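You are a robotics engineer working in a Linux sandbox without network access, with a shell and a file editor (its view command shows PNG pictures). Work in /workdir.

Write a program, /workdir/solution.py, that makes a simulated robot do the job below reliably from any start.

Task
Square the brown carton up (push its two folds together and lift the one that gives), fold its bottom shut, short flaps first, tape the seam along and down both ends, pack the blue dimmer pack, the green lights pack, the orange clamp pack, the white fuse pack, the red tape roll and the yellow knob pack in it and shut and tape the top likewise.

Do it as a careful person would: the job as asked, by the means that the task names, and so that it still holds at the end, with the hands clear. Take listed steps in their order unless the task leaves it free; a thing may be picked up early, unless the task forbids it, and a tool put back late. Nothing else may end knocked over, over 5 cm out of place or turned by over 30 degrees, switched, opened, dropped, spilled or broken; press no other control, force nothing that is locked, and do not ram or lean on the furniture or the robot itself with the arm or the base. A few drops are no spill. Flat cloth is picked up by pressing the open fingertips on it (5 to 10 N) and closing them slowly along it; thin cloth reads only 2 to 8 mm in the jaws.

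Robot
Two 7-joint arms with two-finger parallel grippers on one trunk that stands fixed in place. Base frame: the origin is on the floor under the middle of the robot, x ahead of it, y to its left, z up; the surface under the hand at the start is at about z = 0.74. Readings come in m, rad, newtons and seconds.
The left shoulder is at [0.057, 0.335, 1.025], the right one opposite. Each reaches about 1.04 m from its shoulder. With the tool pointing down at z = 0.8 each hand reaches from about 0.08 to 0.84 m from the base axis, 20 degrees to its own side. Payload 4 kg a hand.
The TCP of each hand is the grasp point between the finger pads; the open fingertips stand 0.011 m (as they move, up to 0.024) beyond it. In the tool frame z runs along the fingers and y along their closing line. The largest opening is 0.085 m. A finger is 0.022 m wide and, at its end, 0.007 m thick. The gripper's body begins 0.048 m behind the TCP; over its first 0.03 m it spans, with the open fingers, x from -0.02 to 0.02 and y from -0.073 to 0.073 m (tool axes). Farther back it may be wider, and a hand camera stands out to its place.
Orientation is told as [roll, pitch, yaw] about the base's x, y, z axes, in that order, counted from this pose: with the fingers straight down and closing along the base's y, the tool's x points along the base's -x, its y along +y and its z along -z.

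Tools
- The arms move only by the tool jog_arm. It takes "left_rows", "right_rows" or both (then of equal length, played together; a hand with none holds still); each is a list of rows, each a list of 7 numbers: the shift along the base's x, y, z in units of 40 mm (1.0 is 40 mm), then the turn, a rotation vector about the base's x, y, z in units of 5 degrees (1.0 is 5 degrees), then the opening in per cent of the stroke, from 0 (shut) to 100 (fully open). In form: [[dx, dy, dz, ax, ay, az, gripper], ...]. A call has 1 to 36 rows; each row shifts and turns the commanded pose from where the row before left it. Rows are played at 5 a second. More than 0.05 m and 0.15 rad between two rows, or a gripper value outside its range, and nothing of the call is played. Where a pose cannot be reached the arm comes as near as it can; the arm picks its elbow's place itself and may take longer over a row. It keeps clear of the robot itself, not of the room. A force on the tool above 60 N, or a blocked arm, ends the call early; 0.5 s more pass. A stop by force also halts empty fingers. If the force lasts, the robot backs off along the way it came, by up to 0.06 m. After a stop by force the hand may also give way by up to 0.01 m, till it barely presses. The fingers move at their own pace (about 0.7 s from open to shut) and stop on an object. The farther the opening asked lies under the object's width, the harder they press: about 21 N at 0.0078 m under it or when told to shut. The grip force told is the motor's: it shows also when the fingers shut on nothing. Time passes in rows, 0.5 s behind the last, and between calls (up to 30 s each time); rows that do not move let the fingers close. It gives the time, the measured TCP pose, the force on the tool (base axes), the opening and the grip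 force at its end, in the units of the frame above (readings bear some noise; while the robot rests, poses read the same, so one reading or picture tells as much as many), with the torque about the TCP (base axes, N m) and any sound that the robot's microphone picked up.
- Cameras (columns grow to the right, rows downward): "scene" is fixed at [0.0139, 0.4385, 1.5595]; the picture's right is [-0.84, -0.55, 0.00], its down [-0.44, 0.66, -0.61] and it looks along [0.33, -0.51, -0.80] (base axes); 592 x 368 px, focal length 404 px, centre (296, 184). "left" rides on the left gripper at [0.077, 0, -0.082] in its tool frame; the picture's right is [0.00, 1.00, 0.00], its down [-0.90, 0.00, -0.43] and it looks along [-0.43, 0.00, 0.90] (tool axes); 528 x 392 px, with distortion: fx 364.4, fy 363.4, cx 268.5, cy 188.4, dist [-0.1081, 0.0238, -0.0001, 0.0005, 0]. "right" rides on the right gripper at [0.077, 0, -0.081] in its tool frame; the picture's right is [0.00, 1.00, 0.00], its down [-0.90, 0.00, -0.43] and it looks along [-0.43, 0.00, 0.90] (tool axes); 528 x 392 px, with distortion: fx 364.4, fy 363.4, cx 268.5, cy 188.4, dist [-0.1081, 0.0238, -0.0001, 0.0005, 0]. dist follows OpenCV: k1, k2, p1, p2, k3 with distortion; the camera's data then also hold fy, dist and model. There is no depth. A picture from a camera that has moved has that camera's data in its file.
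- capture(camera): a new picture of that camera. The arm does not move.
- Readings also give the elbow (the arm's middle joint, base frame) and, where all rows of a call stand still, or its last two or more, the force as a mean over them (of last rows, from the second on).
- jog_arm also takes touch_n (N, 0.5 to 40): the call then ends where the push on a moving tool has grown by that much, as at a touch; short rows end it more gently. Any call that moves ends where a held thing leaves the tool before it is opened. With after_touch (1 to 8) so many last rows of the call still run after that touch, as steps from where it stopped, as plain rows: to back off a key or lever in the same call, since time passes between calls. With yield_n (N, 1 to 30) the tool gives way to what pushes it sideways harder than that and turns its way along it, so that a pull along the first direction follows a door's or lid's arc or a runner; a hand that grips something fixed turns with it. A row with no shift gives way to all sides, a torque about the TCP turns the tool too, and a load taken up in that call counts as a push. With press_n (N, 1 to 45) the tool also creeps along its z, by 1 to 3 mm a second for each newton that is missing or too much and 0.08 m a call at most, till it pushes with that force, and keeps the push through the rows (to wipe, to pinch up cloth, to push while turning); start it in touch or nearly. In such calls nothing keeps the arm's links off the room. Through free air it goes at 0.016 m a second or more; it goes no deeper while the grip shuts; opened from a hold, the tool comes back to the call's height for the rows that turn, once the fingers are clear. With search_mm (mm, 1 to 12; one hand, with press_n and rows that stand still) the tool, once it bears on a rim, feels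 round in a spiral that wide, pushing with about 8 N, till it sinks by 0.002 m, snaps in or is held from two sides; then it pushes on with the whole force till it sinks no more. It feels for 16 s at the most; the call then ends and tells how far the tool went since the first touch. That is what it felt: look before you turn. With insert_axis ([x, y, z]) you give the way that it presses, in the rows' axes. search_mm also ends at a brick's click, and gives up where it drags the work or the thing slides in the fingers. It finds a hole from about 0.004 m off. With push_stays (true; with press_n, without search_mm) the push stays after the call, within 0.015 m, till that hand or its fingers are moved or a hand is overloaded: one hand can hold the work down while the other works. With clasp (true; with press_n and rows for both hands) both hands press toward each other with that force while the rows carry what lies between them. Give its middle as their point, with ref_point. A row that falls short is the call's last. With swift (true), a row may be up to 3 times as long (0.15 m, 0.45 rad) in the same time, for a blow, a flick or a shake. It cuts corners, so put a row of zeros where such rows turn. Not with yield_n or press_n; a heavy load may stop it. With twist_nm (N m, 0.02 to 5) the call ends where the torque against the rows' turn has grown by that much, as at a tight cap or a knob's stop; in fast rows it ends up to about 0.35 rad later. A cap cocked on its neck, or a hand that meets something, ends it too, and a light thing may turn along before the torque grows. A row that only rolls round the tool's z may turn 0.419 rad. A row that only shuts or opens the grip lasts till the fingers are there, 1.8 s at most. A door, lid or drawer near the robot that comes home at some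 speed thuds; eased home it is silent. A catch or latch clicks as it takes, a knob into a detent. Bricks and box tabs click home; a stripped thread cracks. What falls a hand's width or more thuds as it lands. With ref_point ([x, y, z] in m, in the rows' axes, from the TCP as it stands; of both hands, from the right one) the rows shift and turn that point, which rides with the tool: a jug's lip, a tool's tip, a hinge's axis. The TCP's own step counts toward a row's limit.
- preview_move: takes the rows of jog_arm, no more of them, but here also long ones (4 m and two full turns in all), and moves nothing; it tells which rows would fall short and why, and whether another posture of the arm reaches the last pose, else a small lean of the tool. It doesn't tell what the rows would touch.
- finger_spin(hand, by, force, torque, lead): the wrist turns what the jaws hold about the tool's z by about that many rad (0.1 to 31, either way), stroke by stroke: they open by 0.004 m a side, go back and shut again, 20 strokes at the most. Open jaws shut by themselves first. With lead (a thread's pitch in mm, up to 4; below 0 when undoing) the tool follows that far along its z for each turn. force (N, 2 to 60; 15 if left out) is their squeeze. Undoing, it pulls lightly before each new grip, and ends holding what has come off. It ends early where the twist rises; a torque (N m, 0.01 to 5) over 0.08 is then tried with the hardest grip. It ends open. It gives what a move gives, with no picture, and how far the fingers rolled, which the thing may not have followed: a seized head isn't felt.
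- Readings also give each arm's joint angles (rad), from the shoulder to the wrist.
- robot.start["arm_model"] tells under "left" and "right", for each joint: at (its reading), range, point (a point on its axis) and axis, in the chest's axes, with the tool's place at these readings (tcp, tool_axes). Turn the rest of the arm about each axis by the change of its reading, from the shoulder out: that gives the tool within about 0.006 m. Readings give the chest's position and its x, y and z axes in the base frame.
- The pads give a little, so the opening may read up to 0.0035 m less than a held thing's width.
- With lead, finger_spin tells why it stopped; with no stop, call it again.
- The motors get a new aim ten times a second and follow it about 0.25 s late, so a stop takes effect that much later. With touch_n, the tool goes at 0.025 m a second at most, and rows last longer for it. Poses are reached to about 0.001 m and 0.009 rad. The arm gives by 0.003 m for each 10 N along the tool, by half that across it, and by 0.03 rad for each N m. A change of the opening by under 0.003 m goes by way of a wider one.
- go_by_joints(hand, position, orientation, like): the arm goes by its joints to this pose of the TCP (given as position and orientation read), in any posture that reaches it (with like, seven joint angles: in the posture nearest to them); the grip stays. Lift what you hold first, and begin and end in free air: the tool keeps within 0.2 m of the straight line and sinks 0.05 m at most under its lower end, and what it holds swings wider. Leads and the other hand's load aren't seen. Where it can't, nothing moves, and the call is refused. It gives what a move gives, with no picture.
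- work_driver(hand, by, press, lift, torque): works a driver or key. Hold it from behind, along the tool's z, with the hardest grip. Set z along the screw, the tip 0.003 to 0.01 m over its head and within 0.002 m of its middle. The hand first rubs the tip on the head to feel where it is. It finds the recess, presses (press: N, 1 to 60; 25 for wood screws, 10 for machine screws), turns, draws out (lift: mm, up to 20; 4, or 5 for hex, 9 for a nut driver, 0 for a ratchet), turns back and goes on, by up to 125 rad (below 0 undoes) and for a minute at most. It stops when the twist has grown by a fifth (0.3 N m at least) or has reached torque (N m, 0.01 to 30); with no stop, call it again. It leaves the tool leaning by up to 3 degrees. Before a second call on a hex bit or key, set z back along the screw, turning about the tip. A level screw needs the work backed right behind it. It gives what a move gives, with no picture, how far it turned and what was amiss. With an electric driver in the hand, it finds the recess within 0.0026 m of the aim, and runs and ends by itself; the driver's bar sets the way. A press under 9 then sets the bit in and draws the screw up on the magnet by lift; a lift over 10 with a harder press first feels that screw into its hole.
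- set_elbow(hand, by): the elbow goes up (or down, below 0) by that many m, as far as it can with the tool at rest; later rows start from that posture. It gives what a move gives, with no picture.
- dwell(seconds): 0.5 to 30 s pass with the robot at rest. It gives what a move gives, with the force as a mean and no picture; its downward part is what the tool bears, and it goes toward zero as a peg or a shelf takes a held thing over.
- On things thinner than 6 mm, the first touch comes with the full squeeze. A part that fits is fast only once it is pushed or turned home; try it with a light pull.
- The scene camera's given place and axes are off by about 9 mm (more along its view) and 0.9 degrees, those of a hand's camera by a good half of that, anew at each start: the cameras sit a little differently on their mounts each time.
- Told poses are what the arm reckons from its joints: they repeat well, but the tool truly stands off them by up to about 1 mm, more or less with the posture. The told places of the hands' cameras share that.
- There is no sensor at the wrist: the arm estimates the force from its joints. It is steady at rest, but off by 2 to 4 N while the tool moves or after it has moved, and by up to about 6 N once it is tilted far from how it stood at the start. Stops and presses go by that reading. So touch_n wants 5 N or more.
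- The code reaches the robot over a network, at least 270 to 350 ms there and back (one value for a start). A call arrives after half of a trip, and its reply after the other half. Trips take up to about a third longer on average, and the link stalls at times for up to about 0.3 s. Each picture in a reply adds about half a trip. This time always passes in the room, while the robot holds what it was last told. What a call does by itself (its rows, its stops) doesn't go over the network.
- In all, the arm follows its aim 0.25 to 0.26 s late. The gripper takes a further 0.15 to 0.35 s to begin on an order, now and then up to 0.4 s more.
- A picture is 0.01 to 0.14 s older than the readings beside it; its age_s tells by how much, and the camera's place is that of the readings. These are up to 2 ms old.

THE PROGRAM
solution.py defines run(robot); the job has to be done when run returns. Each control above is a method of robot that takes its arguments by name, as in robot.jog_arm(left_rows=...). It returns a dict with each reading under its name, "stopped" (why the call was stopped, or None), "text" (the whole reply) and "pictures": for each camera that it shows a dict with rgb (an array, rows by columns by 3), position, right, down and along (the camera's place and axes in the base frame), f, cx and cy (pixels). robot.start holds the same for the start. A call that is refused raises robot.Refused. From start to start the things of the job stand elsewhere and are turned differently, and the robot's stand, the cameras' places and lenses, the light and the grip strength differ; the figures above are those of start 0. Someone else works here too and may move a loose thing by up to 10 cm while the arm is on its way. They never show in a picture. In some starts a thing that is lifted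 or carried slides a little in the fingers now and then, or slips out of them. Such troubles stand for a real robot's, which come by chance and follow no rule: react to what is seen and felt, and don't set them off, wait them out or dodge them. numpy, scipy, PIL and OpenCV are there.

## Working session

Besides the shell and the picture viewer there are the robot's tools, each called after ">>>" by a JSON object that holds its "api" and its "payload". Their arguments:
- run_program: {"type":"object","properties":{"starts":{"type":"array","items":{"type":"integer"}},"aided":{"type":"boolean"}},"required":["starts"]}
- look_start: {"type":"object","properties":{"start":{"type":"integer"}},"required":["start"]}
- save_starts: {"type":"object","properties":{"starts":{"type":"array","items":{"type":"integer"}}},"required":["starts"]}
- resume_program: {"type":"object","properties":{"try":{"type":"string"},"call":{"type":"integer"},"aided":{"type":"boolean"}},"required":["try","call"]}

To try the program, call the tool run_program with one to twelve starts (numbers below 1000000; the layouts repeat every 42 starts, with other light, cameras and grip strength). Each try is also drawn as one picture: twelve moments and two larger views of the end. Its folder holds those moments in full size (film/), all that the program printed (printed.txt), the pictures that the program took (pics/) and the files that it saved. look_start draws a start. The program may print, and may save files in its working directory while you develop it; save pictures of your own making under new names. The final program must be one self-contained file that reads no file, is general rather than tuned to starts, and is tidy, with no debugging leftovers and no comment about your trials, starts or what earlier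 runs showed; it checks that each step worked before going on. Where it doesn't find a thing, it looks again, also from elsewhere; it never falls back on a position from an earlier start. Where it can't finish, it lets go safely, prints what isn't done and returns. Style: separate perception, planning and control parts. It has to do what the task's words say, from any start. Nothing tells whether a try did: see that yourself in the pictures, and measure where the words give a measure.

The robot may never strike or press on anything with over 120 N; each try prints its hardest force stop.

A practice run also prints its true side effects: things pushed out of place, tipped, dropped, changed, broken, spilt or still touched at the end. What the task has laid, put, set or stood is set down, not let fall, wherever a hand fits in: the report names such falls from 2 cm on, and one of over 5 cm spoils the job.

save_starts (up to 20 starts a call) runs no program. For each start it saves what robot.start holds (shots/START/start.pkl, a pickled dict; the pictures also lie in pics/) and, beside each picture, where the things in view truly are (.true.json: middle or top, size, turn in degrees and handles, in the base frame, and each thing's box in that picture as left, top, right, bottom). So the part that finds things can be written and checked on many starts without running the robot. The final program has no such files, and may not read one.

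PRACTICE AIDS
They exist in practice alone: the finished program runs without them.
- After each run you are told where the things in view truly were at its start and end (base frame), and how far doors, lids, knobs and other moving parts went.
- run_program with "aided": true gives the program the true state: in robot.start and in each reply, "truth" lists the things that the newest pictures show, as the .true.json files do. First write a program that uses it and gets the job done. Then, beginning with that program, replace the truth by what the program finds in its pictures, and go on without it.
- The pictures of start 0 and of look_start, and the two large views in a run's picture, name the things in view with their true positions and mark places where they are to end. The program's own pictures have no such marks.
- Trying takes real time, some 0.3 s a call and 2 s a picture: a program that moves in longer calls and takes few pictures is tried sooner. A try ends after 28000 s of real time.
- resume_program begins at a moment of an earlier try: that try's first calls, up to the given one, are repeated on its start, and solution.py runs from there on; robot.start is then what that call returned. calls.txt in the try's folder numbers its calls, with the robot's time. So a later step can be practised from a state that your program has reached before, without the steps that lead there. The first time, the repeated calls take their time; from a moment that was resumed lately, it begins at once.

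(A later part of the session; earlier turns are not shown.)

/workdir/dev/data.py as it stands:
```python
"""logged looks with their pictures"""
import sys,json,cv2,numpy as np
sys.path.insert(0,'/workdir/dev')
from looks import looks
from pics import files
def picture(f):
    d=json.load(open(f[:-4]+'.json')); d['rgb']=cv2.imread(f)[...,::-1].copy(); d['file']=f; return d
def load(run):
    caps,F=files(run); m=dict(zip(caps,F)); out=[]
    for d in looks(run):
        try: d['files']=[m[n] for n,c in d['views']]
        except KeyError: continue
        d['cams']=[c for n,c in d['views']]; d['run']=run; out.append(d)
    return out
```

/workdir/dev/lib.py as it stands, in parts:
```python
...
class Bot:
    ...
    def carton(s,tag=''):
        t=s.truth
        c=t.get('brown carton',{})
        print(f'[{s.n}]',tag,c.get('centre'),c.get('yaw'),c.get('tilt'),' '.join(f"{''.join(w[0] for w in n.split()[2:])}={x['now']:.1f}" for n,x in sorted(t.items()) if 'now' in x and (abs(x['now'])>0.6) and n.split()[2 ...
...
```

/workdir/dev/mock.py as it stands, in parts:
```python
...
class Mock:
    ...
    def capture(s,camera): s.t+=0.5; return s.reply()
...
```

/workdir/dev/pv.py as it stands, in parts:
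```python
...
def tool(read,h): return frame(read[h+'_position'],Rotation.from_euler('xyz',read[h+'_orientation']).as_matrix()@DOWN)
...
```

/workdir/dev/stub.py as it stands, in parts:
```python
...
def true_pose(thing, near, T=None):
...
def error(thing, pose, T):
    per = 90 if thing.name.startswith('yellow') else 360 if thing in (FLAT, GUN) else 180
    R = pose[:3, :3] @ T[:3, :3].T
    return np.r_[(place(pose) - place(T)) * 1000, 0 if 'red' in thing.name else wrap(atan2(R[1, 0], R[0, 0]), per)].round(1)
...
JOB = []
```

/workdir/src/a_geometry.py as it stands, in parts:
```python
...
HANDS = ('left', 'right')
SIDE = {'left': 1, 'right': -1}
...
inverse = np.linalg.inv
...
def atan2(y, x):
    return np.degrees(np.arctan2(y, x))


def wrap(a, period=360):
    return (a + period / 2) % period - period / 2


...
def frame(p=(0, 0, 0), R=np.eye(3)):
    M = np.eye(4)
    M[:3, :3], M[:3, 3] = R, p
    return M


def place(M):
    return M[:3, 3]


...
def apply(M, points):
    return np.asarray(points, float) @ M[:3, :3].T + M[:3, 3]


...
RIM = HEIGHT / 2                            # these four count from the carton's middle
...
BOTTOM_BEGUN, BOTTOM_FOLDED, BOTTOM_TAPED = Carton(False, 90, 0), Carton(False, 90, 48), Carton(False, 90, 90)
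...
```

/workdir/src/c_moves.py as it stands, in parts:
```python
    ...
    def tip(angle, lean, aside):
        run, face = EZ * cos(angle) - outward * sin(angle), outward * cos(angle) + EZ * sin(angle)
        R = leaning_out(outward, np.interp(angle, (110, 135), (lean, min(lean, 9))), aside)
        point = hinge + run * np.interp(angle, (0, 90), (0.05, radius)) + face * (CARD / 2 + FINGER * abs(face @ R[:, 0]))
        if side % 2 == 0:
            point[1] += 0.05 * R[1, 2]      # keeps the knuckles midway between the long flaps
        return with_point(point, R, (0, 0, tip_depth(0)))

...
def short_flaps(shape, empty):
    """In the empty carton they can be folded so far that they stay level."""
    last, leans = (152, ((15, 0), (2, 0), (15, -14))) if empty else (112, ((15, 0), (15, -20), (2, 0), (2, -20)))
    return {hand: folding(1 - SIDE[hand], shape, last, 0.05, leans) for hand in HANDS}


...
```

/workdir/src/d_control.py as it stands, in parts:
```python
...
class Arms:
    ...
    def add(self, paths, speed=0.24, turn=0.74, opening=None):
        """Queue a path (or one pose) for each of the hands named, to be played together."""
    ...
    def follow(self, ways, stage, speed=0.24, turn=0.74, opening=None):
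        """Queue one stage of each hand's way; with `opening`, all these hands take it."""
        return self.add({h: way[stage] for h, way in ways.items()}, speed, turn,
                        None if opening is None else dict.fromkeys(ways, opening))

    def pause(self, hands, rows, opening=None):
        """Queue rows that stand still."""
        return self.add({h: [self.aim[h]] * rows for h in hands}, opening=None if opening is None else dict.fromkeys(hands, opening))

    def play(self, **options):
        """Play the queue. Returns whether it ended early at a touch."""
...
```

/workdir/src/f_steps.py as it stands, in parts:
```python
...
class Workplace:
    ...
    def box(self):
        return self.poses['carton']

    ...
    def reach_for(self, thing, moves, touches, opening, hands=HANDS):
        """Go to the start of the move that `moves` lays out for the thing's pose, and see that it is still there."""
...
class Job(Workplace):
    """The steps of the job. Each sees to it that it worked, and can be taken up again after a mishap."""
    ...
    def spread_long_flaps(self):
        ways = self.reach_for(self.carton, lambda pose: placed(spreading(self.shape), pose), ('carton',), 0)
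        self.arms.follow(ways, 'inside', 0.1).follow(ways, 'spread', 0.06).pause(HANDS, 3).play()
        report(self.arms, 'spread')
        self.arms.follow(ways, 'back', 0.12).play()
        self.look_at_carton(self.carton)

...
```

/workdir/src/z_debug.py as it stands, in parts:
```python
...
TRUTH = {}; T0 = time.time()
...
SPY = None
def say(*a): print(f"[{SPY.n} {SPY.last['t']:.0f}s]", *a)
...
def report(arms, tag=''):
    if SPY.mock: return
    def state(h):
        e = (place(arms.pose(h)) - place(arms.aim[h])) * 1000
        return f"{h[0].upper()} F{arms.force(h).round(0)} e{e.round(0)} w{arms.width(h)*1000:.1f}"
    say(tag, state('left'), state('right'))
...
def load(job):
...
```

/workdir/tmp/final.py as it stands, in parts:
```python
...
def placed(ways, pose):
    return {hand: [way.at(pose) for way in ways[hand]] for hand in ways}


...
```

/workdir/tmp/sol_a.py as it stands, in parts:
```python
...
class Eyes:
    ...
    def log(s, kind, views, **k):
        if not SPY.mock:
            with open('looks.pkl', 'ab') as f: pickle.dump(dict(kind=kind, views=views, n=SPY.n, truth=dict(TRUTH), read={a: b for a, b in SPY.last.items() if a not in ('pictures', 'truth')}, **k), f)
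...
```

View /workdir/tmp/m.png

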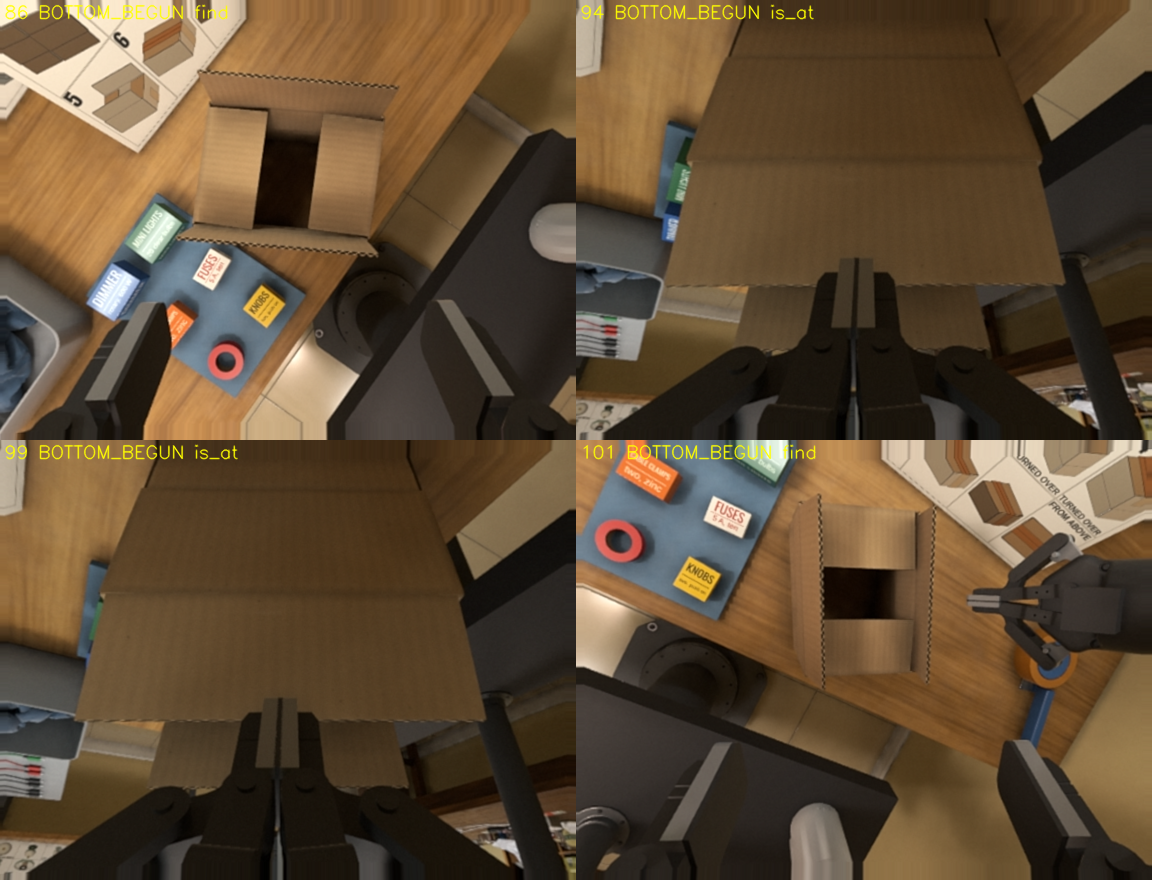

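```bash
cd /workdir/tmp && cat > f3.py <<'E'
exec(open('/workdir/dev/pv.py').read())
for run in sorted(os.listdir('/workdir/runs')):
    if run<'054': continue
    try: D=load(run); L={}
    except Exception: continue
    ds=[d for d in D if d['kind']=='find' and d['thing']=='BOTTOM_BEGUN']
    if not ds: continue
    d=ds[0]
    for l in open(f'/workdir/runs/{run}/log.txt'):
        x=eval(l,{'array':np.array,'np':np}); L[x[0]]=x
    n=max(k for k,x in L.items() if k<d['n'] and x[1]=='jog_arm' and len(x[2].get('left_rows',[]))==36 and 'right_rows' in x[2] and not any(x[2]['left_rows'][-1][:6]))
    r=L[n][3]; box=true_pose(BOTTOM_BEGUN,d['fit'][0],d['truth']); T={n_[13:]:x['now'] for n_,x in d['truth'].items() if 'now' in x}
    s=''
    for h in HANDS:
        M=inverse(box)@tool(r,h); tip=apply(M,(0,0,0.024)); sg=SIDE[h]
        s+=f" | {h[0]} lean {np.degrees(np.arcsin(-M[0,2]*sg)):3.0f} {np.degrees(np.arcsin(M[1,2])):3.0f} yaw {wrap(atan2(M[1,0],M[0,0]),180):3.0f} tip {1000*(0.1018-tip[0]*sg):3.0f} {1000*tip[1]:3.0f} {1000*(tip[2]-RIM):3.0f} F {(box[:3,:3].T@r[h+'_ft_force']).round().astype(int)}"
    print(run[:3],run[9:].ljust(3),f"{T['left bottom flap']:.0f} {T['right bottom flap']:.0f}",s)
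E
python3 f3.py
```

```text
054 54  92 81  | l lean  12 -23 yaw  60 tip  11  75  68 F [ 0  1 -1] | r lean   0   0 yaw -30 tip  78 -128 -79 F [-1  0  2]
054 58  90 94  | l lean  18 -18 yaw  44 tip  71 119  68 F [ 0 -1  0] | r lean   1   0 yaw -46 tip -29 -40 -81 F [-7 -4 16]
054 59  84 88  | l lean  18 -18 yaw  44 tip  33  91  70 F [ 2 -2 -1] | r lean   0   1 yaw -46 tip   3 -69 -80 F [-1 -1  3]
054 60  85 86  | l lean  16 -20 yaw  51 tip  42  99  69 F [-1 -1 -1] | r lean   0   0 yaw -39 tip  19 -76 -81 F [-5 -1 14]
054 62  91 82  | l lean  19 -17 yaw  43 tip -59  51  68 F [-2 -1 -3] | r lean   0   1 yaw -47 tip  90 -105 -79 F [-1  0  4]
054 63  96 95  | l lean  18 -18 yaw  44 tip  65 125  68 F [0 2 0] | r lean   0   0 yaw -45 tip -54 -62 -57 F [1 1 2]
054 64  84 89  | l lean  18 -18 yaw  46 tip  37 112  68 F [-1  3  1] | r lean   0   0 yaw -45 tip   7 -51 -81 F [-6 -3 17]
055 107 84 91  | l lean  15 -21 yaw  54 tip  57 127  68 F [0 0 0] | r lean   1   1 yaw -36 tip  14 -57 -81 F [-5 -6 16]
055 66  84 93  | l lean  16 -20 yaw  50 tip  61 126  69 F [ 0 -2 -1] | r lean   0   0 yaw -39 tip  -2 -51 -81 F [-4 -3 16]
055 68  84 93  | l lean  14 -21 yaw  56 tip  -1 136  69 F [ 0  1 -1] | r lean   0   1 yaw -35 tip  72 -55 -79 F [-1 -1  6]
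055 69  91 93  | l lean  24 -10 yaw  23 tip  65  11  68 F [ 1 -1 -1] | r lean   0  -0 yaw -68 tip -71 -76 -81 F [-8  0 17]
055 70  91 94  | l lean  15 -21 yaw  55 tip  76 146  68 F [-1 -1  1] | r lean   0   0 yaw -35 tip  -2 -41 -81 F [-4 -7 20]
055 71  83 87  | l lean  13 -22 yaw  59 tip  64  91  68 F [-1  0 -2] | r lean   0   0 yaw -31 tip  25 -106 -82 F [-5 -5 14]
055 72  93 96  | l lean  15 -20 yaw  53 tip  74 146  68 F [ 1  2 -1] | r lean   0   0 yaw -37 tip  -7 -36 -82 F [-6 -6 19]
055 73  94 96  | l lean  16 -20 yaw  50 tip  98 131  69 F [1 1 1] | r lean   0   0 yaw -40 tip -37 -44 -81 F [-3 -5 19]
055 74  86 85  | l lean  16 -20 yaw  51 tip  70 149  70 F [ 1 -1  0] | r lean   0   0 yaw -39 tip -12 -31 -79 F [ 0 -2  3]
061 76  83 86  | l lean  13 -22 yaw  58 tip  86 115  68 F [ 0 -3  1] | r lean   0   1 yaw -31 tip  -8 -90 -77 F [-2 -1  1]
061 78  94 96  | l lean  15 -21 yaw  55 tip  68 111  70 F [ 1 -3  0] | r lean   0   1 yaw -35 tip   1 -79 -79 F [-2 -2  2]
061 79  93 95  | l lean  14 -21 yaw  56 tip  51  88  69 F [-1 -1 -1] | r lean   1  -0 yaw -34 tip  27 -102 -81 F [-7 -4 15]
061 80  83 87  | l lean  15 -21 yaw  53 tip  45 118  68 F [-1  0  0] | r lean   0   0 yaw -37 tip  23 -64 -81 F [-5 -5 14]
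061 81  93 94  | l lean  12 -23 yaw  61 tip  75 170  68 F [1 0 0] | r lean   0   0 yaw -29 tip  20 -30 -81 F [-2 -7 18]
061 82  83 88  | l lean  15 -21 yaw  53 tip  22 129  69 F [ 0 -1  0] | r lean   0   0 yaw -37 tip  43 -56 -79 F [0 0 3]
061 83  93 96  | l lean  15 -21 yaw  55 tip  31 130  69 F [0 0 0] | r lean   1   0 yaw -35 tip  43 -55 -82 F [-5 -4 17]
061 84  90 93  | l lean  16 -20 yaw  50 tip  71 147  68 F [1 1 1] | r lean   1   0 yaw -40 tip -10 -28 -81 F [-4 -3 16]
061 85  89 84  | l lean  16 -20 yaw  52 tip  31 116  68 F [-1  0  2] | r lean   0   0 yaw -38 tip  35 -63 -82 F [-3 -3 14]
064 86  81 88  | l lean  12 -23 yaw  62 tip  72  73  68 F [-2 -1  0] | r lean   0   0 yaw -28 tip  24 -129 -81 F [-4 -3 15]
064 88  90 94  | l lean  14 -21 yaw  55 tip  66 101  68 F [ 1 -1 -1] | r lean   0   0 yaw -34 tip  11 -87 -82 F [-4 -3 12]
064 89  91 94  | l lean  15 -21 yaw  54 tip  85 139  68 F [0 0 0] | r lean   0   0 yaw -36 tip -41 -77 -57 F [0 1 1]
064 90  84 93  | l lean  15 -21 yaw  53 tip  16 102  68 F [ 1 -2 -2] | r lean  -0  -0 yaw -37 tip  47 -89 -79 F [ 1 -2  4]
064 91  94 95  | l lean  16 -20 yaw  52 tip 129  81  68 F [-1 -2  1] | r lean   0   0 yaw -38 tip -65 -98 -81 F [-4 -5 16]
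064 92  81 90  | l lean  14 -22 yaw  58 tip  82  97  68 F [ 0 -1 -1] | r lean  -0   0 yaw -33 tip  -6 -103 -78 F [-1 -1  2]
064 93  82 92  | l lean  10 -23 yaw  66 tip 102 112  68 F [ 2 -2  1] | r lean   0   1 yaw -25 tip   0 -107 -77 F [-1  1  0]
064 94  93 95  | l lean  18 -18 yaw  45 tip  35 146  69 F [1 3 0] | r lean   0   0 yaw -46 tip   8 -15 -82 F [-5 -4 15]
064 95  90 94  | l lean  14 -22 yaw  58 tip  49 135  69 F [-1  0 -3] | r lean  -0   0 yaw -31 tip  35 -65 -79 F [ 0 -2  2]
```

```bash
cd /workdir/tmp && cat > f3.py <<'E'
exec(open('/workdir/dev/pv.py').read())
for run in sorted(os.listdir('/workdir/runs')):
    if run<(sys.argv[1] if len(sys.argv)>1 else '054'): continue
    try: D=load(run); L={}
    except Exception: continue
    ds=[d for d in D if d['kind']=='find' and d['thing']=='BOTTOM_BEGUN']
    if not ds: continue
    d=ds[0]
    for l in open(f'/workdir/runs/{run}/log.txt'):
        x=eval(l,{'array':np.array,'np':np}); L[x[0]]=x
    n=max(k for k,x in L.items() if k<d['n'] and x[1]=='jog_arm' and 'right_rows' in x[2] and sum(not np.abs(r[:6]).max()>1e-6 for r in x[2].get('left_rows',[]))>=18)
    prev=L[max(k for k in L if k<n)][3]
    b=[e for e in D if e['kind']=='is_at' and e['n']<n][-1]
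    box=true_pose(BOTTOM_BEGUN,d['fit'][0],d['truth']); T={n_[13:]:x['now'] for n_,x in d['truth'].items() if 'now' in x}
    lf=d['truth']['brown carton left bottom flap']['pivot']; plus=apply(inverse(box),lf)[0]>0
    a=(T['left bottom flap'],T['right bottom flap'])[::1 if plus else -1]
    s=''
    for h,ang in zip(HANDS,a):
        M=tool(prev,h)
        for row in L[n][2][h+'_rows']:
            if np.abs(row[:6]).max()<1e-6: break
            M=frame(place(M)+0.04*np.array(row[:3]),Rotation.from_rotvec(np.radians(5)*np.array(row[3:6])).as_matrix()@M[:3,:3])
        M=inverse(box)@M; tip=apply(M,(0,0,0.024)); sg=SIDE[h]
        s+=f" | {h[0]} {ang:.0f} lean {np.degrees(np.arcsin(-M[0,2]*sg)):3.0f} {np.degrees(np.arcsin(M[1,2])):3.0f} yaw {wrap(atan2(M[1,0],M[0,0]),180):3.0f} tip {1000*(0.1018-tip[0]*sg):3.0f} {1000*tip[1]:3.0f} {1000*(tip[2]-RIM):3.0f}"
    print(run[:3],run[9:].ljust(3),'shear %.0f'%b['shape'][0],s)
E
python3 f3.py
```

```text
054 54  shear 3  | l 92 lean   1  -0 yaw  -1 tip  23   1 -41 | r 81 lean   9  -0 yaw  -1 tip  40   2 -43
054 58  shear -1  | l 90 lean   9  -0 yaw  -1 tip  33  -7 -42 | r 94 lean   8   0 yaw  -1 tip  30  -4 -43
054 59  shear 3  | l 84 lean   8   0 yaw   1 tip  32  -1 -43 | r 88 lean   9   0 yaw   1 tip  30  -3 -43
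054 60  shear 4  | l 85 lean   9  -0 yaw   1 tip  30  -4 -42 | r 86 lean   9   0 yaw   0 tip  32  -4 -44
054 62  shear 0  | l 91 lean   9  -0 yaw   0 tip  24  -2 -43 | r 82 lean   9  -0 yaw   0 tip  39  -2 -42
054 63  shear 2  | l 96 lean   9   0 yaw   0 tip  22  -1 -43 | r 95 lean   9   0 yaw  -0 tip  42   0 -42
054 64  shear 3  | l 84 lean   9   0 yaw   1 tip  35   0 -42 | r 89 lean   9   0 yaw   1 tip  30  -2 -43
055 107 shear 3  | l 84 lean   8 -14 yaw   2 tip  30  -7 -42 | r 91 lean   8  14 yaw   2 tip  31   7 -42
055 66  shear 2  | l 84 lean   8 -15 yaw   2 tip  28  -7 -42 | r 93 lean   8  15 yaw   2 tip  34   7 -42
055 68  shear 1  | l 84 lean   7 -14 yaw   3 tip  31  -6 -43 | r 93 lean   8  15 yaw   2 tip  31   8 -43
055 69  shear 6  | l 91 lean   9  -0 yaw   0 tip  35  -3 -42 | r 93 lean   9  -0 yaw   0 tip  29  -2 -42
055 70  shear 2  | l 91 lean   7 -14 yaw   2 tip  30  -7 -44 | r 94 lean   8  15 yaw   2 tip  32   7 -42
055 71  shear 3  | l 83 lean   7 -14 yaw   3 tip  31  -6 -42 | r 87 lean   7  14 yaw   3 tip  31   6 -43
055 72  shear 3  | l 93 lean   7 -14 yaw   3 tip  29  -6 -42 | r 96 lean   7  15 yaw   2 tip  31   7 -43
055 73  shear 4  | l 94 lean   7 -15 yaw   2 tip  29  -6 -42 | r 96 lean   8  15 yaw   2 tip  32   8 -43
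055 74  shear 2  | l 86 lean   8 -14 yaw   0 tip  28  -7 -41 | r 85 lean   9   0 yaw   2 tip  35  -1 -43
061 76  shear 3  | l 83 lean   7 -15 yaw   3 tip  30  -5 -42 | r 86 lean   7  14 yaw   3 tip  31   7 -43
061 78  shear 2  | l 94 lean   7 -15 yaw   3 tip  31  -6 -43 | r 96 lean   7  15 yaw   3 tip  31   6 -43
061 79  shear 3  | l 93 lean   8 -14 yaw   2 tip  29  -6 -42 | r 95 lean   9   1 yaw   4 tip  32  -3 -43
061 80  shear 4  | l 83 lean   7 -15 yaw   2 tip  29  -6 -42 | r 87 lean   8  15 yaw   3 tip  32   7 -42
061 81  shear 3  | l 93 lean   7 -15 yaw   3 tip  29  -5 -42 | r 94 lean   7  15 yaw   2 tip  31   8 -42
061 82  shear 4  | l 83 lean   7 -15 yaw   2 tip  31  -7 -41 | r 88 lean   8  15 yaw   2 tip  30   7 -43
061 83  shear 3  | l 93 lean   7 -14 yaw   2 tip  32  -6 -42 | r 96 lean   8  15 yaw   2 tip  30   8 -43
061 84  shear 5  | l 90 lean   7 -14 yaw   3 tip  32  -6 -41 | r 93 lean   7  15 yaw   3 tip  28   8 -43
061 85  shear 2  | l 89 lean   8 -14 yaw   1 tip  26  -8 -41 | r 84 lean   9   0 yaw   3 tip  36  -4 -43
064 86  shear 5  | l 81 lean   7 -15 yaw   3 tip  32  -4 -41 | r 88 lean   8  15 yaw   3 tip  29   8 -44
064 88  shear 3  | l 90 lean   8 -15 yaw   2 tip  30  -7 -42 | r 94 lean   8  15 yaw   2 tip  31   8 -42
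064 89  shear 4  | l 91 lean   7 -15 yaw   3 tip  31  -6 -43 | r 94 lean   7  15 yaw   3 tip  30   7 -43
064 90  shear 4  | l 84 lean   8 -15 yaw   3 tip  29  -6 -42 | r 93 lean   8  15 yaw   2 tip  31   8 -43
064 91  shear 5  | l 94 lean   8 -14 yaw   1 tip  25  -8 -43 | r 95 lean   8   1 yaw   3 tip  37  -2 -43
064 92  shear 3  | l 81 lean   7 -15 yaw   3 tip  33  -5 -41 | r 90 lean   8  14 yaw   3 tip  27   8 -43
064 93  shear 5  | l 82 lean   8 -15 yaw   3 tip  31  -5 -42 | r 92 lean   7  14 yaw   3 tip  30   8 -43
064 94  shear 8  | l 93 lean   9   0 yaw   0 tip  36   8 -42 | r 95 lean   9  14 yaw  -2 tip  32  19 -42
064 95  shear 5  | l 90 lean   7 -15 yaw   2 tip  30  -6 -43 | r 94 lean   7  15 yaw   2 tip  31   7 -42
```

```bash
cd /workdir && sed -n 30,48p src/z_debug.py | cut -c1-260; echo /workdir/runs/064_start86/ck_3.pkl > resume.txt; echo 3 > last.txt; cat > hook.txt <<'E'
def peek(tag):
    for h in HANDS: SPY.capture(camera=h)
    say('PEEK', tag, ' '.join(f"{n[13:]}={x['now']:.1f}" for n, x in sorted(TRUTH.items()) if n.startswith('brown') and 'now' in x and x['at'] >= SPY.n - 1 and 'top' not in n)); report(JOB[0].arms)
globals()['peek'] = peek
def psf(self):
    arms = self.arms
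    self.spread_long_flaps()
    ways = self.reach_for(self.carton, lambda pose: placed(short_flaps(self.shape, not self.carton.shut), pose), ('carton',), 0)
    arms.follow(ways, 'beside').play()
    arms.follow(ways, 'start').play(touch_n=12)
    arms.add({h: w['fold'][:5] for h, w in ways.items()}, 0.07).play(); peek('115')
    arms.add({h: w['fold'][5:] for h, w in ways.items()}, 0.07).play(); peek('end')
    arms.pause(HANDS, 8).play(); peek('held')
    for i in range(5):
        arms.add({h: w['back'][i] for h, w in ways.items()}, 0.12).play(); peek('back %d' % i)
    arms.pause(HANDS, 20).play(); peek('later')
Job.push_short_flaps = psf
E
```

```text
def flaps(): return ' '.join(f"{''.join(w[0] for w in n.split()[2:])}={x['now']:.0f}" for n, x in sorted(TRUTH.items()) if n.startswith('brown') and 'now' in x and abs(x['now']) > 2.5 and n.split()[2:] not in (['back', 'wall'], ['right', 'wall']))
def report(arms, tag=''):
    if SPY.mock: return
    def state(h):
        e = (place(arms.pose(h)) - place(arms.aim[h])) * 1000
        return f"{h[0].upper()} F{arms.force(h).round(0)} e{e.round(0)} w{arms.width(h)*1000:.1f}"
    say(tag, state('left'), state('right'))
def save(i, job):
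    if SPY.mock: return
    arms = job.arms; arms.play()
    pickle.dump(dict(n=SPY.n, step=i, aim=arms.aim, opening=arms.opening, load=arms.load, room=job.room.__dict__, truth=TRUTH, poses=job.poses, carton=state_name(job.carton), 
                     flaws={h: tuple(f) for h, f in job.flaws.items()}, shape=job.shape, holding=arms.holding, disorder=job.disorder, spot=job.spot), open(f'ck_{i}.pkl', 'wb'))
def load(job):
    def when(f): return float([l for l in open(os.path.dirname(f) + '/calls.txt') if l.split()[0] == str(pickle.load(open(f, 'rb'))['n'])][0].split()[1])
    f = min(open('/workdir/resume.txt').read().split(), key=lambda f: abs(when(f) - SPY.start['t'])); print(f, SPY.start['t'])
    d = pickle.load(open(f, 'rb')); arms = job.arms
    SPY.n = d['n']; arms.aim, arms.opening, arms.load = d['aim'], d['opening'], d['load']
    job.room.__dict__.update(d['room']); job.poses = d['poses']; job.carton = globals()[d['carton']]; job.flaws, job.shape, arms.holding = {h: Flaws(*d['flaws'][h]) if 'flaws' in d else Flaws(d['mounts'][h], (0.2, 0.11)) for h in HANDS}, d['shape'], d['holding
    job.disorder = d.get('disorder', False); job.spot = d.get('spot', job.poses.get('carton'))
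```

>>> {"api": "resume_program", "payload": {"try": "064_start86", "call": 68, "aided": true}}

```text
start 86: the program ran to its end; ended at 301 s after 43 calls; force stops 0; side effects: none; picture: runs/065_start86/film.png
truly, at the start (base frame, m): brown carton middle [0.528, -0.142, 0.742], turned -86.0 degrees; blue dimmer pack middle [0.577, 0.14, 0.771], turned -87.0 degrees; brown carton inside top [0.483, -0.145, 0.813], turned -86.0 degrees; green lights pack middle [0.578, 0.034, 0.771], turned -91.0 degrees; orange clamp pack middle [0.477, 0.138, 0.766], turned -92.0 degrees; white fuse pack middle [0.478, 0.032, 0.762], turned -85.0 degrees; red tape roll middle [0.379, 0.137, 0.76], turned -89.0 degrees; yellow knob pack middle [0.38, 0.031, 0.765], turned -93.0 degrees; brown carton back bottom flap middle [0.451, -0.287, 0.751], turned to 0.0 degrees (shut 90.0, open 0.0); brown carton back wall middle [0.537, -0.281, 0.751], turned to 178.0 degrees (shut 90.0, open 0.0); brown carton right bottom flap middle [0.457, -0.317, 0.744], turned to -0.0 degrees (shut 90.0, open 0.0); brown carton right wall middle [0.539, -0.311, 0.744], turned to 2.0 degrees (shut 90.0, open 0.0); brown carton front bottom flap middle [0.442, -0.147, 0.742], turned to 0.0 degrees (shut 90.0, open 0.0); brown carton left bottom flap middle [0.444, -0.117, 0.748], turned to 0.0 degrees (shut 90.0, open 0.0); brown carton back top flap middle [0.623, -0.275, 0.751], turned to 0.0 degrees (shut 90.0, open 0.0); brown carton left wall middle [0.526, -0.112, 0.748], turned to 2.0 degrees (shut 90.0, open 0.0)
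truly, at the end (base frame, m): brown carton middle [0.424, -0.08, 0.861], turned -150.0 degrees; blue dimmer pack middle [0.577, 0.14, 0.771], turned -87.0 degrees; brown carton inside top [0.46, -0.142, 0.906], turned -150.0 degrees; green lights pack middle [0.578, 0.034, 0.771], turned -91.0 degrees; orange clamp pack middle [0.477, 0.138, 0.766], turned -92.0 degrees; white fuse pack middle [0.478, 0.032, 0.762], turned -85.0 degrees; red tape roll middle [0.379, 0.137, 0.76], turned -89.0 degrees; yellow knob pack middle [0.38, 0.031, 0.765], turned -93.0 degrees; brown carton front bottom flap middle [0.421, -0.076, 0.947], turned to -7.9 degrees (shut 90.0, open 0.0); brown carton back bottom flap middle [0.493, -0.211, 0.948], turned to -7.2 degrees (shut 90.0, open 0.0); brown carton right bottom flap middle [0.401, -0.178, 0.904], turned to 96.3 degrees (shut 90.0, open 0.0); brown carton left bottom flap middle [0.514, -0.109, 0.906], turned to 93.1 degrees (shut 90.0, open 0.0); brown carton right wall middle [0.369, -0.195, 0.861], turned to 87.2 degrees (shut 90.0, open 0.0); brown carton left wall middle [0.545, -0.092, 0.861], turned to 87.2 degrees (shut 90.0, open 0.0); brown carton back wall middle [0.491, -0.207, 0.861], turned to 92.8 degrees (shut 90.0, open 0.0); blue tape gun middle [0.514, -0.598, 0.769], turned 15.0 degrees
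truly, parts that move: brown carton back bottom flap turns from 90 (shut) to 0 (open) degrees: 0 at the start, -20.7 to 0 on the way, -7.2 at the end; brown carton back wall turns from 90 (shut) to 0 (open) degrees: 178 at the start, 45 to 178 on the way, 92.8 at the end; brown carton right bottom flap turns from 90 (shut) to 0 (open) degrees: -0 at the start, -0 to 155.8 on the way, 96.3 at the end; brown carton right wall turns from 90 (shut) to 0 (open) degrees: 2 at the start, 2 to 135 on the way, 87.2 at the end; brown carton front bottom flap turns from 90 (shut) to 0 (open) degrees: 0 at the start, -22 to 0.3 on the way, -7.9 at the end; brown carton left bottom flap turns from 90 (shut) to 0 (open) degrees: 0 at the start, 0 to 139.6 on the way, 93.1 at the end; brown carton back top flap turns from 90 (shut) to 0 (open) degrees: 0 at the start, 0 to 0.4 on the way, 0.4 at the end; brown carton left wall turns from 90 (shut) to 0 (open) degrees: 2 at the start, 2 to 135 on the way, 87.2 at the end
```

```bash
cd /workdir && cut -c1-220 runs/065*/out.txt
```

```text
/workdir/runs/064_start86/ck_3.pkl 226.2
[68 226s] STEP 3 fold the short bottom flaps call 68 cpu 0 real 295
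[72 237s] spread L F[ 2. -4.  1.] e[ 1. -1.  1.] w0.0 R F[-3.  4.  3.] e[-1.  2.  0.] w0.0
[76 249s] find TUBE l [ 0.454 -0.145] 36 off 3 e0.34 c0.92 s1.00 [ 5  1 -7  0 -7] err [-0.7  2.3  0.  -0.1] 
[84 264s] PEEK 115 back bottom flap=-6.9 back wall=92.9 front bottom flap=-9.6 left bottom flap=108.5 left wall=87.1 right bottom flap=117.6 right wall=87.1
[84 264s]  L F[ 0. -0.  2.] e[-0. -1.  5.] w0.0 R F[ 2. -0.  5.] e[2. 1. 2.] w0.0
[87 267s] PEEK end back bottom flap=-10.2 back wall=93.8 front bottom flap=-12.0 left bottom flap=139.5 left wall=86.2 right bottom flap=155.5 right wall=86.2
[87 267s]  L F[-1. -4.  6.] e[-2. -4.  6.] w0.0 R F[2. 3. 6.] e[3. 3. 3.] w0.0
[90 271s] PEEK held back bottom flap=-10.2 back wall=93.9 front bottom flap=-12.0 left bottom flap=139.6 left wall=86.1 right bottom flap=155.8 right wall=86.1
[90 271s]  L F[-2. -4.  5.] e[-2. -3.  6.] w0.0 R F[2. 3. 6.] e[3. 3. 3.] w0.0
[93 273s] PEEK back 0 back bottom flap=-7.2 back wall=93.2 front bottom flap=-7.9 left bottom flap=121.2 left wall=86.8 right bottom flap=128.1 right wall=86.8
[93 273s]  L F[-2.  0.  1.] e[ 0. -0.  3.] w0.0 R F[ 1. -2.  1.] e[1. 1. 0.] w0.0
[96 276s] PEEK back 1 back bottom flap=-7.2 back wall=92.8 front bottom flap=-7.9 left bottom flap=97.1 left wall=87.2 right bottom flap=97.8 right wall=87.2
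[96 276s]  L F[-2. -1.  1.] e[0. 0. 0.] w0.0 R F[ 1. -1.  0.] e[1. 0. 1.] w0.0
[99 278s] PEEK back 2 back bottom flap=-7.2 back wall=92.8 front bottom flap=-7.9 left bottom flap=93.1 left wall=87.2 right bottom flap=96.3 right wall=87.2
[99 278s]  L F[-1. -0. -2.] e[ 0. -0. -1.] w0.0 R F[ 2. -1. -1.] e[-0.  1. -0.] w0.0
[102 281s] PEEK back 3 back bottom flap=-7.2 back wall=92.8 front bottom flap=-7.9 left bottom flap=93.1 left wall=87.2 right bottom flap=96.3 right wall=87.2
[102 281s]  L F[-1.  0. -2.] e[ 0.  0. -0.] w0.0 R F[ 0. -0. -1.] e[-0.  1.  1.] w0.0
[105 284s] PEEK back 4 back bottom flap=-7.2 back wall=92.8 front bottom flap=-7.9 left bottom flap=93.1 left wall=87.2 right bottom flap=96.3 right wall=87.2
[105 284s]  L F[-0. -2. -3.] e[ 0. -0. -1.] w0.0 R F[ 0. -0.  0.] e[1. 1. 0.] w0.0
[108 290s] PEEK later back bottom flap=-7.2 back wall=92.8 front bottom flap=-7.9 left bottom flap=93.1 left wall=87.2 right bottom flap=96.3 right wall=87.2
[108 290s]  L F[-1. -2. -3.] e[-0. -0. -0.] w0.0 R F[ 0. -1. -0.] e[1. 0. 1.] w0.0
[111 300s] find BOTTOM_BEGUN l [ 0.456 -0.142] 30 off 15 e0.48 c0.91 s1.00 [ 3 93 -7 92 -7] err [-1.7  1.9  0.  -0.2] 
[111 300s] DONE
```

```bash
cd /workdir && ls runs/065*/pics | grep png | tr '\n' ' '; cat tmp/mont.py; cd runs/065*/; python3 ../../tmp/mont.py ../../tmp/b.png 2 1 $(ls pics/*.png | grep -v /000_ | sed -n '6,9p')
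```

```text
087_left.png 089_left.png 090_right.png 096_left.png 099_left.png 100_right.png 104_left.png 105_right.png 107_left.png 108_right.png 111_left.png 112_right.png 114_left.png 115_right.png 117_left.png 118_right.png 120_left.png 121_right.png 123_left.png 124_right.png 126_left.png 127_right.png 130_left.png 131_right.png 134_left.png import sys,cv2,numpy as np
# usage: mont.py out cols scale files...
out,cols,sc=sys.argv[1],int(sys.argv[2]),float(sys.argv[3])
ims=[]
for f in sys.argv[4:]:
    im=cv2.imread(f); im=cv2.resize(im,None,fx=sc,fy=sc,interpolation=cv2.INTER_CUBIC if sc>1 else cv2.INTER_AREA)
    cv2.putText(im,f.split('/')[-1][:-4],(4,16),0,0.55,(0,255,255),1,cv2.LINE_AA); ims.append(im)
H=max(i.shape[0] for i in ims);W=max(i.shape[1] for i in ims)
ims=[cv2.copyMakeBorder(i,0,H-i.shape[0],0,W-i.shape[1],0) for i in ims]
while len(ims)%cols: ims.append(np.zeros_like(ims[0]))
cv2.imwrite(out,np.vstack([np.hstack(ims[i:i+cols]) for i in range(0,len(ims),cols)]))
```

View /workdir/tmp/b.png

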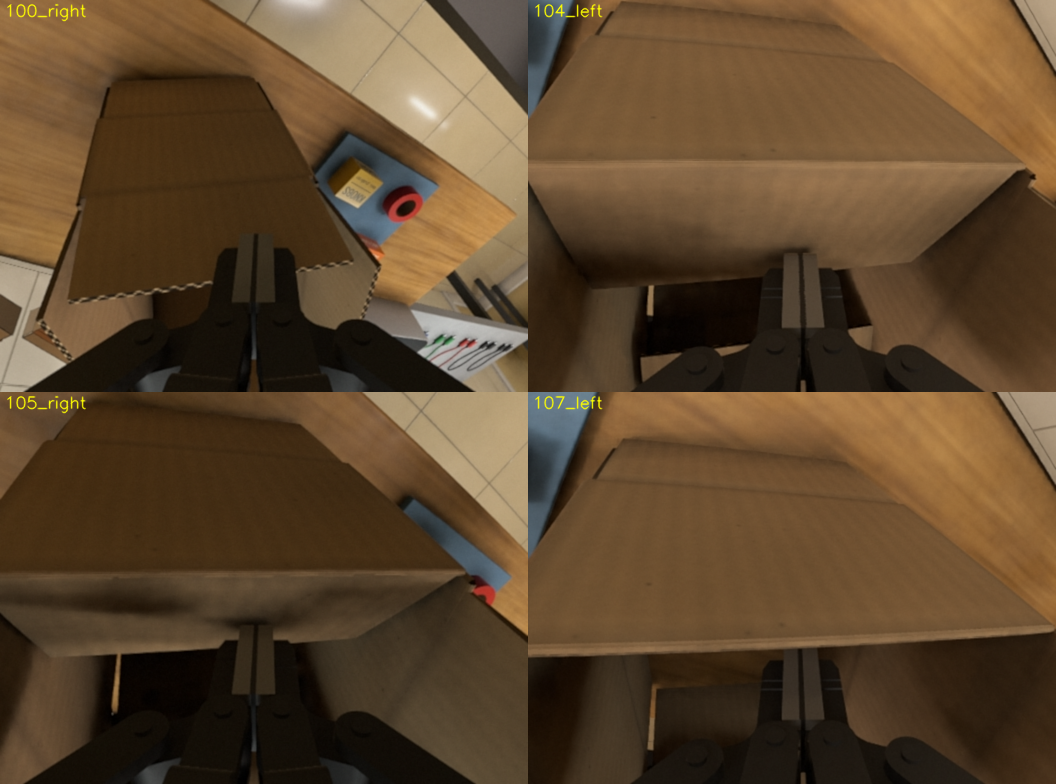

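```bash
cd /workdir && cat > tmp/peek.txt <<'E'
def peek(tag):
    SPY.capture(camera='left')
    say('PEEK', tag, ' '.join(f"{''.join(w[0] for w in n.split()[2:])}={x['now']:.1f}" for n, x in sorted(TRUTH.items()) if n.startswith('brown') and 'now' in x and x['at'] >= SPY.n and 'top' not in n), error(JOB[0].carton, JOB[0].box, true_pose(JOB[0].carton, JOB[0].box))); report(JOB[0].arms)
globals()['peek'] = peek
E
cat tmp/peek.txt > hook.txt; cat >> hook.txt <<'E'
def psf(self):
    arms = self.arms
    self.spread_long_flaps()
    ways = self.reach_for(self.carton, lambda pose: placed(short_flaps(self.shape, not self.carton.shut), pose), ('carton',), 0)
    arms.follow(ways, 'beside').play()
    arms.follow(ways, 'start').play(touch_n=12); peek('start')
    arms.follow(ways, 'fold', 0.07).pause(HANDS, 14).play(); peek('held')
    arms.follow(ways, 'back', 0.12).play(); peek('back')
Job.push_short_flaps = psf
E
```

```text
(no output)
```

>>> {"api": "resume_program", "payload": {"try": "064_start86", "call": 68, "aided": true}}

```text
start 86: the program ran to its end; ended at 281 s after 21 calls; force stops 0; side effects: none; picture: runs/066_start86/film.png
truly, at the start (base frame, m): brown carton middle [0.528, -0.142, 0.742], turned -86.0 degrees; blue dimmer pack middle [0.577, 0.14, 0.771], turned -87.0 degrees; brown carton inside top [0.483, -0.145, 0.813], turned -86.0 degrees; green lights pack middle [0.578, 0.034, 0.771], turned -91.0 degrees; orange clamp pack middle [0.477, 0.138, 0.766], turned -92.0 degrees; white fuse pack middle [0.478, 0.032, 0.762], turned -85.0 degrees; red tape roll middle [0.379, 0.137, 0.76], turned -89.0 degrees; yellow knob pack middle [0.38, 0.031, 0.765], turned -93.0 degrees; brown carton back bottom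 flap middle [0.451, -0.287, 0.751], turned to 0.0 degrees (shut 90.0, open 0.0); brown carton back wall middle [0.537, -0.281, 0.751], turned to 178.0 degrees (shut 90.0, open 0.0); brown carton right bottom flap middle [0.457, -0.317, 0.744], turned to -0.0 degrees (shut 90.0, open 0.0); brown carton right wall middle [0.539, -0.311, 0.744], turned to 2.0 degrees (shut 90.0, open 0.0); brown carton front bottom flap middle [0.442, -0.147, 0.742], turned to 0.0 degrees (shut 90.0, open 0.0); brown carton left bottom flap middle [0.444, -0.117, 0.748], turned to 0.0 degrees (shut 90.0, open 0.0); brown carton back top flap middle [0.623, -0.275, 0.751], turned to 0.0 degrees (shut 90.0, open 0.0); brown carton left wall middle [0.526, -0.112, 0.748], turned to 2.0 degrees (shut 90.0, open 0.0)
truly, at the end (base frame, m): brown carton middle [0.422, -0.083, 0.861], turned -150.0 degrees; blue dimmer pack middle [0.577, 0.14, 0.771], turned -87.0 degrees; brown carton inside top [0.458, -0.145, 0.906], turned -150.0 degrees; green lights pack middle [0.578, 0.034, 0.771], turned -91.0 degrees; orange clamp pack middle [0.477, 0.138, 0.766], turned -92.0 degrees; white fuse pack middle [0.478, 0.032, 0.762], turned -85.0 degrees; red tape roll middle [0.379, 0.137, 0.76], turned -89.0 degrees; yellow knob pack middle [0.38, 0.031, 0.765], turned -93.0 degrees; brown carton front bottom flap middle [0.419, -0.078, 0.947], turned to -8.0 degrees (shut 90.0, open 0.0); brown carton back bottom flap middle [0.491, -0.214, 0.948], turned to -7.2 degrees (shut 90.0, open 0.0); brown carton left bottom flap middle [0.512, -0.111, 0.913], turned to 81.8 degrees (shut 90.0, open 0.0); brown carton right bottom flap middle [0.399, -0.181, 0.907], turned to 92.6 degrees (shut 90.0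, open 0.0); brown carton right wall middle [0.367, -0.198, 0.861], turned to 87.2 degrees (shut 90.0, open 0.0); brown carton left wall middle [0.543, -0.095, 0.861], turned to 87.2 degrees (shut 90.0, open 0.0); brown carton back wall middle [0.489, -0.21, 0.861], turned to 92.8 degrees (shut 90.0, open 0.0); blue tape gun middle [0.514, -0.598, 0.769], turned 15.0 degrees
truly, parts that move: brown carton back bottom flap turns from 90 (shut) to 0 (open) degrees: 0 at the start, -20.7 to 0 on the way, -7.2 at the end; brown carton back wall turns from 90 (shut) to 0 (open) degrees: 178 at the start, 92.8 to 178 on the way, 92.8 at the end; brown carton right bottom flap turns from 90 (shut) to 0 (open) degrees: -0 at the start, -0 to 152.4 on the way, 92.6 at the end; brown carton right wall turns from 90 (shut) to 0 (open) degrees: 2 at the start, 2 to 87.2 on the way, 87.2 at the end; brown carton front bottom flap turns from 90 (shut) to 0 (open) degrees: 0 at the start, -22 to 0 on the way, -8 at the end; brown carton left bottom flap turns from 90 (shut) to 0 (open) degrees: 0 at the start, 0 to 141.9 on the way, 81.8 at the end; brown carton back top flap turns from 90 (shut) to 0 (open) degrees: 0 at the start, 0 to 0.4 on the way, 0.4 at the end; brown carton left wall turns from 90 (shut) to 0 (open) degrees: 2 at the start, 2 to 87.2 on the way, 87.2 at the end
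```

```bash
cd /workdir && cut -c1-220 $(ls -d runs/* | tail -1)/out.txt
```

```text
/workdir/runs/064_start86/ck_3.pkl 226.2
[68 226s] STEP 3 fold the short bottom flaps call 68 cpu 0 real 1
[72 237s] spread L F[ 1. -4.  1.] e[ 1. -1.  0.] w0.0 R F[-3.  4.  2.] e[-1.  2.  0.] w0.0
[76 249s] find TUBE l [ 0.453 -0.146] 35 off 2 e0.35 c0.91 s1.00 [ 5  1 -7  0 -7] err [-0.8  1.7  0.  -0.4] 
[82 262s] PEEK start bbf=-6.9 bw=105.4 fbf=-7.7 lbf=19.9 lw=74.6 rbf=20.7 rw=74.6 [-1.8  0.7  0.   3.3]
[82 262s]  L F[ 5.  2. -2.] e[3. 2. 0.] w0.0 R F[-4. -3. -1.] e[-1. -0. -1.] w0.0
[84 268s] PEEK held bbf=-9.7 bw=93.7 fbf=-12.6 lbf=141.9 lw=86.3 rbf=152.4 rw=86.3 [-4.8  0.2  0.   6.6]
[84 268s]  L F[-2. -5.  6.] e[-3. -5.  6.] w0.0 R F[2. 4. 5.] e[3. 2. 3.] w0.0
[86 271s] PEEK back bbf=-7.2 bw=92.8 fbf=-8.0 lbf=81.8 lw=87.2 rbf=92.6 rw=87.2 [-2.3  0.7  0.   4.5]
[86 271s]  L F[-2.  0. -1.] e[ 1.  0. -0.] w0.0 R F[ 0.  0. -0.] e[ 1. -1.  1.] w0.0
[89 280s] find BOTTOM_BEGUN l [ 0.455 -0.147] 30 off 13 e0.49 c0.92 s1.00 [  3  81 -10  88  -5] err [-0.3 -0.1  0.  -0.4] 
[89 280s] DONE
```

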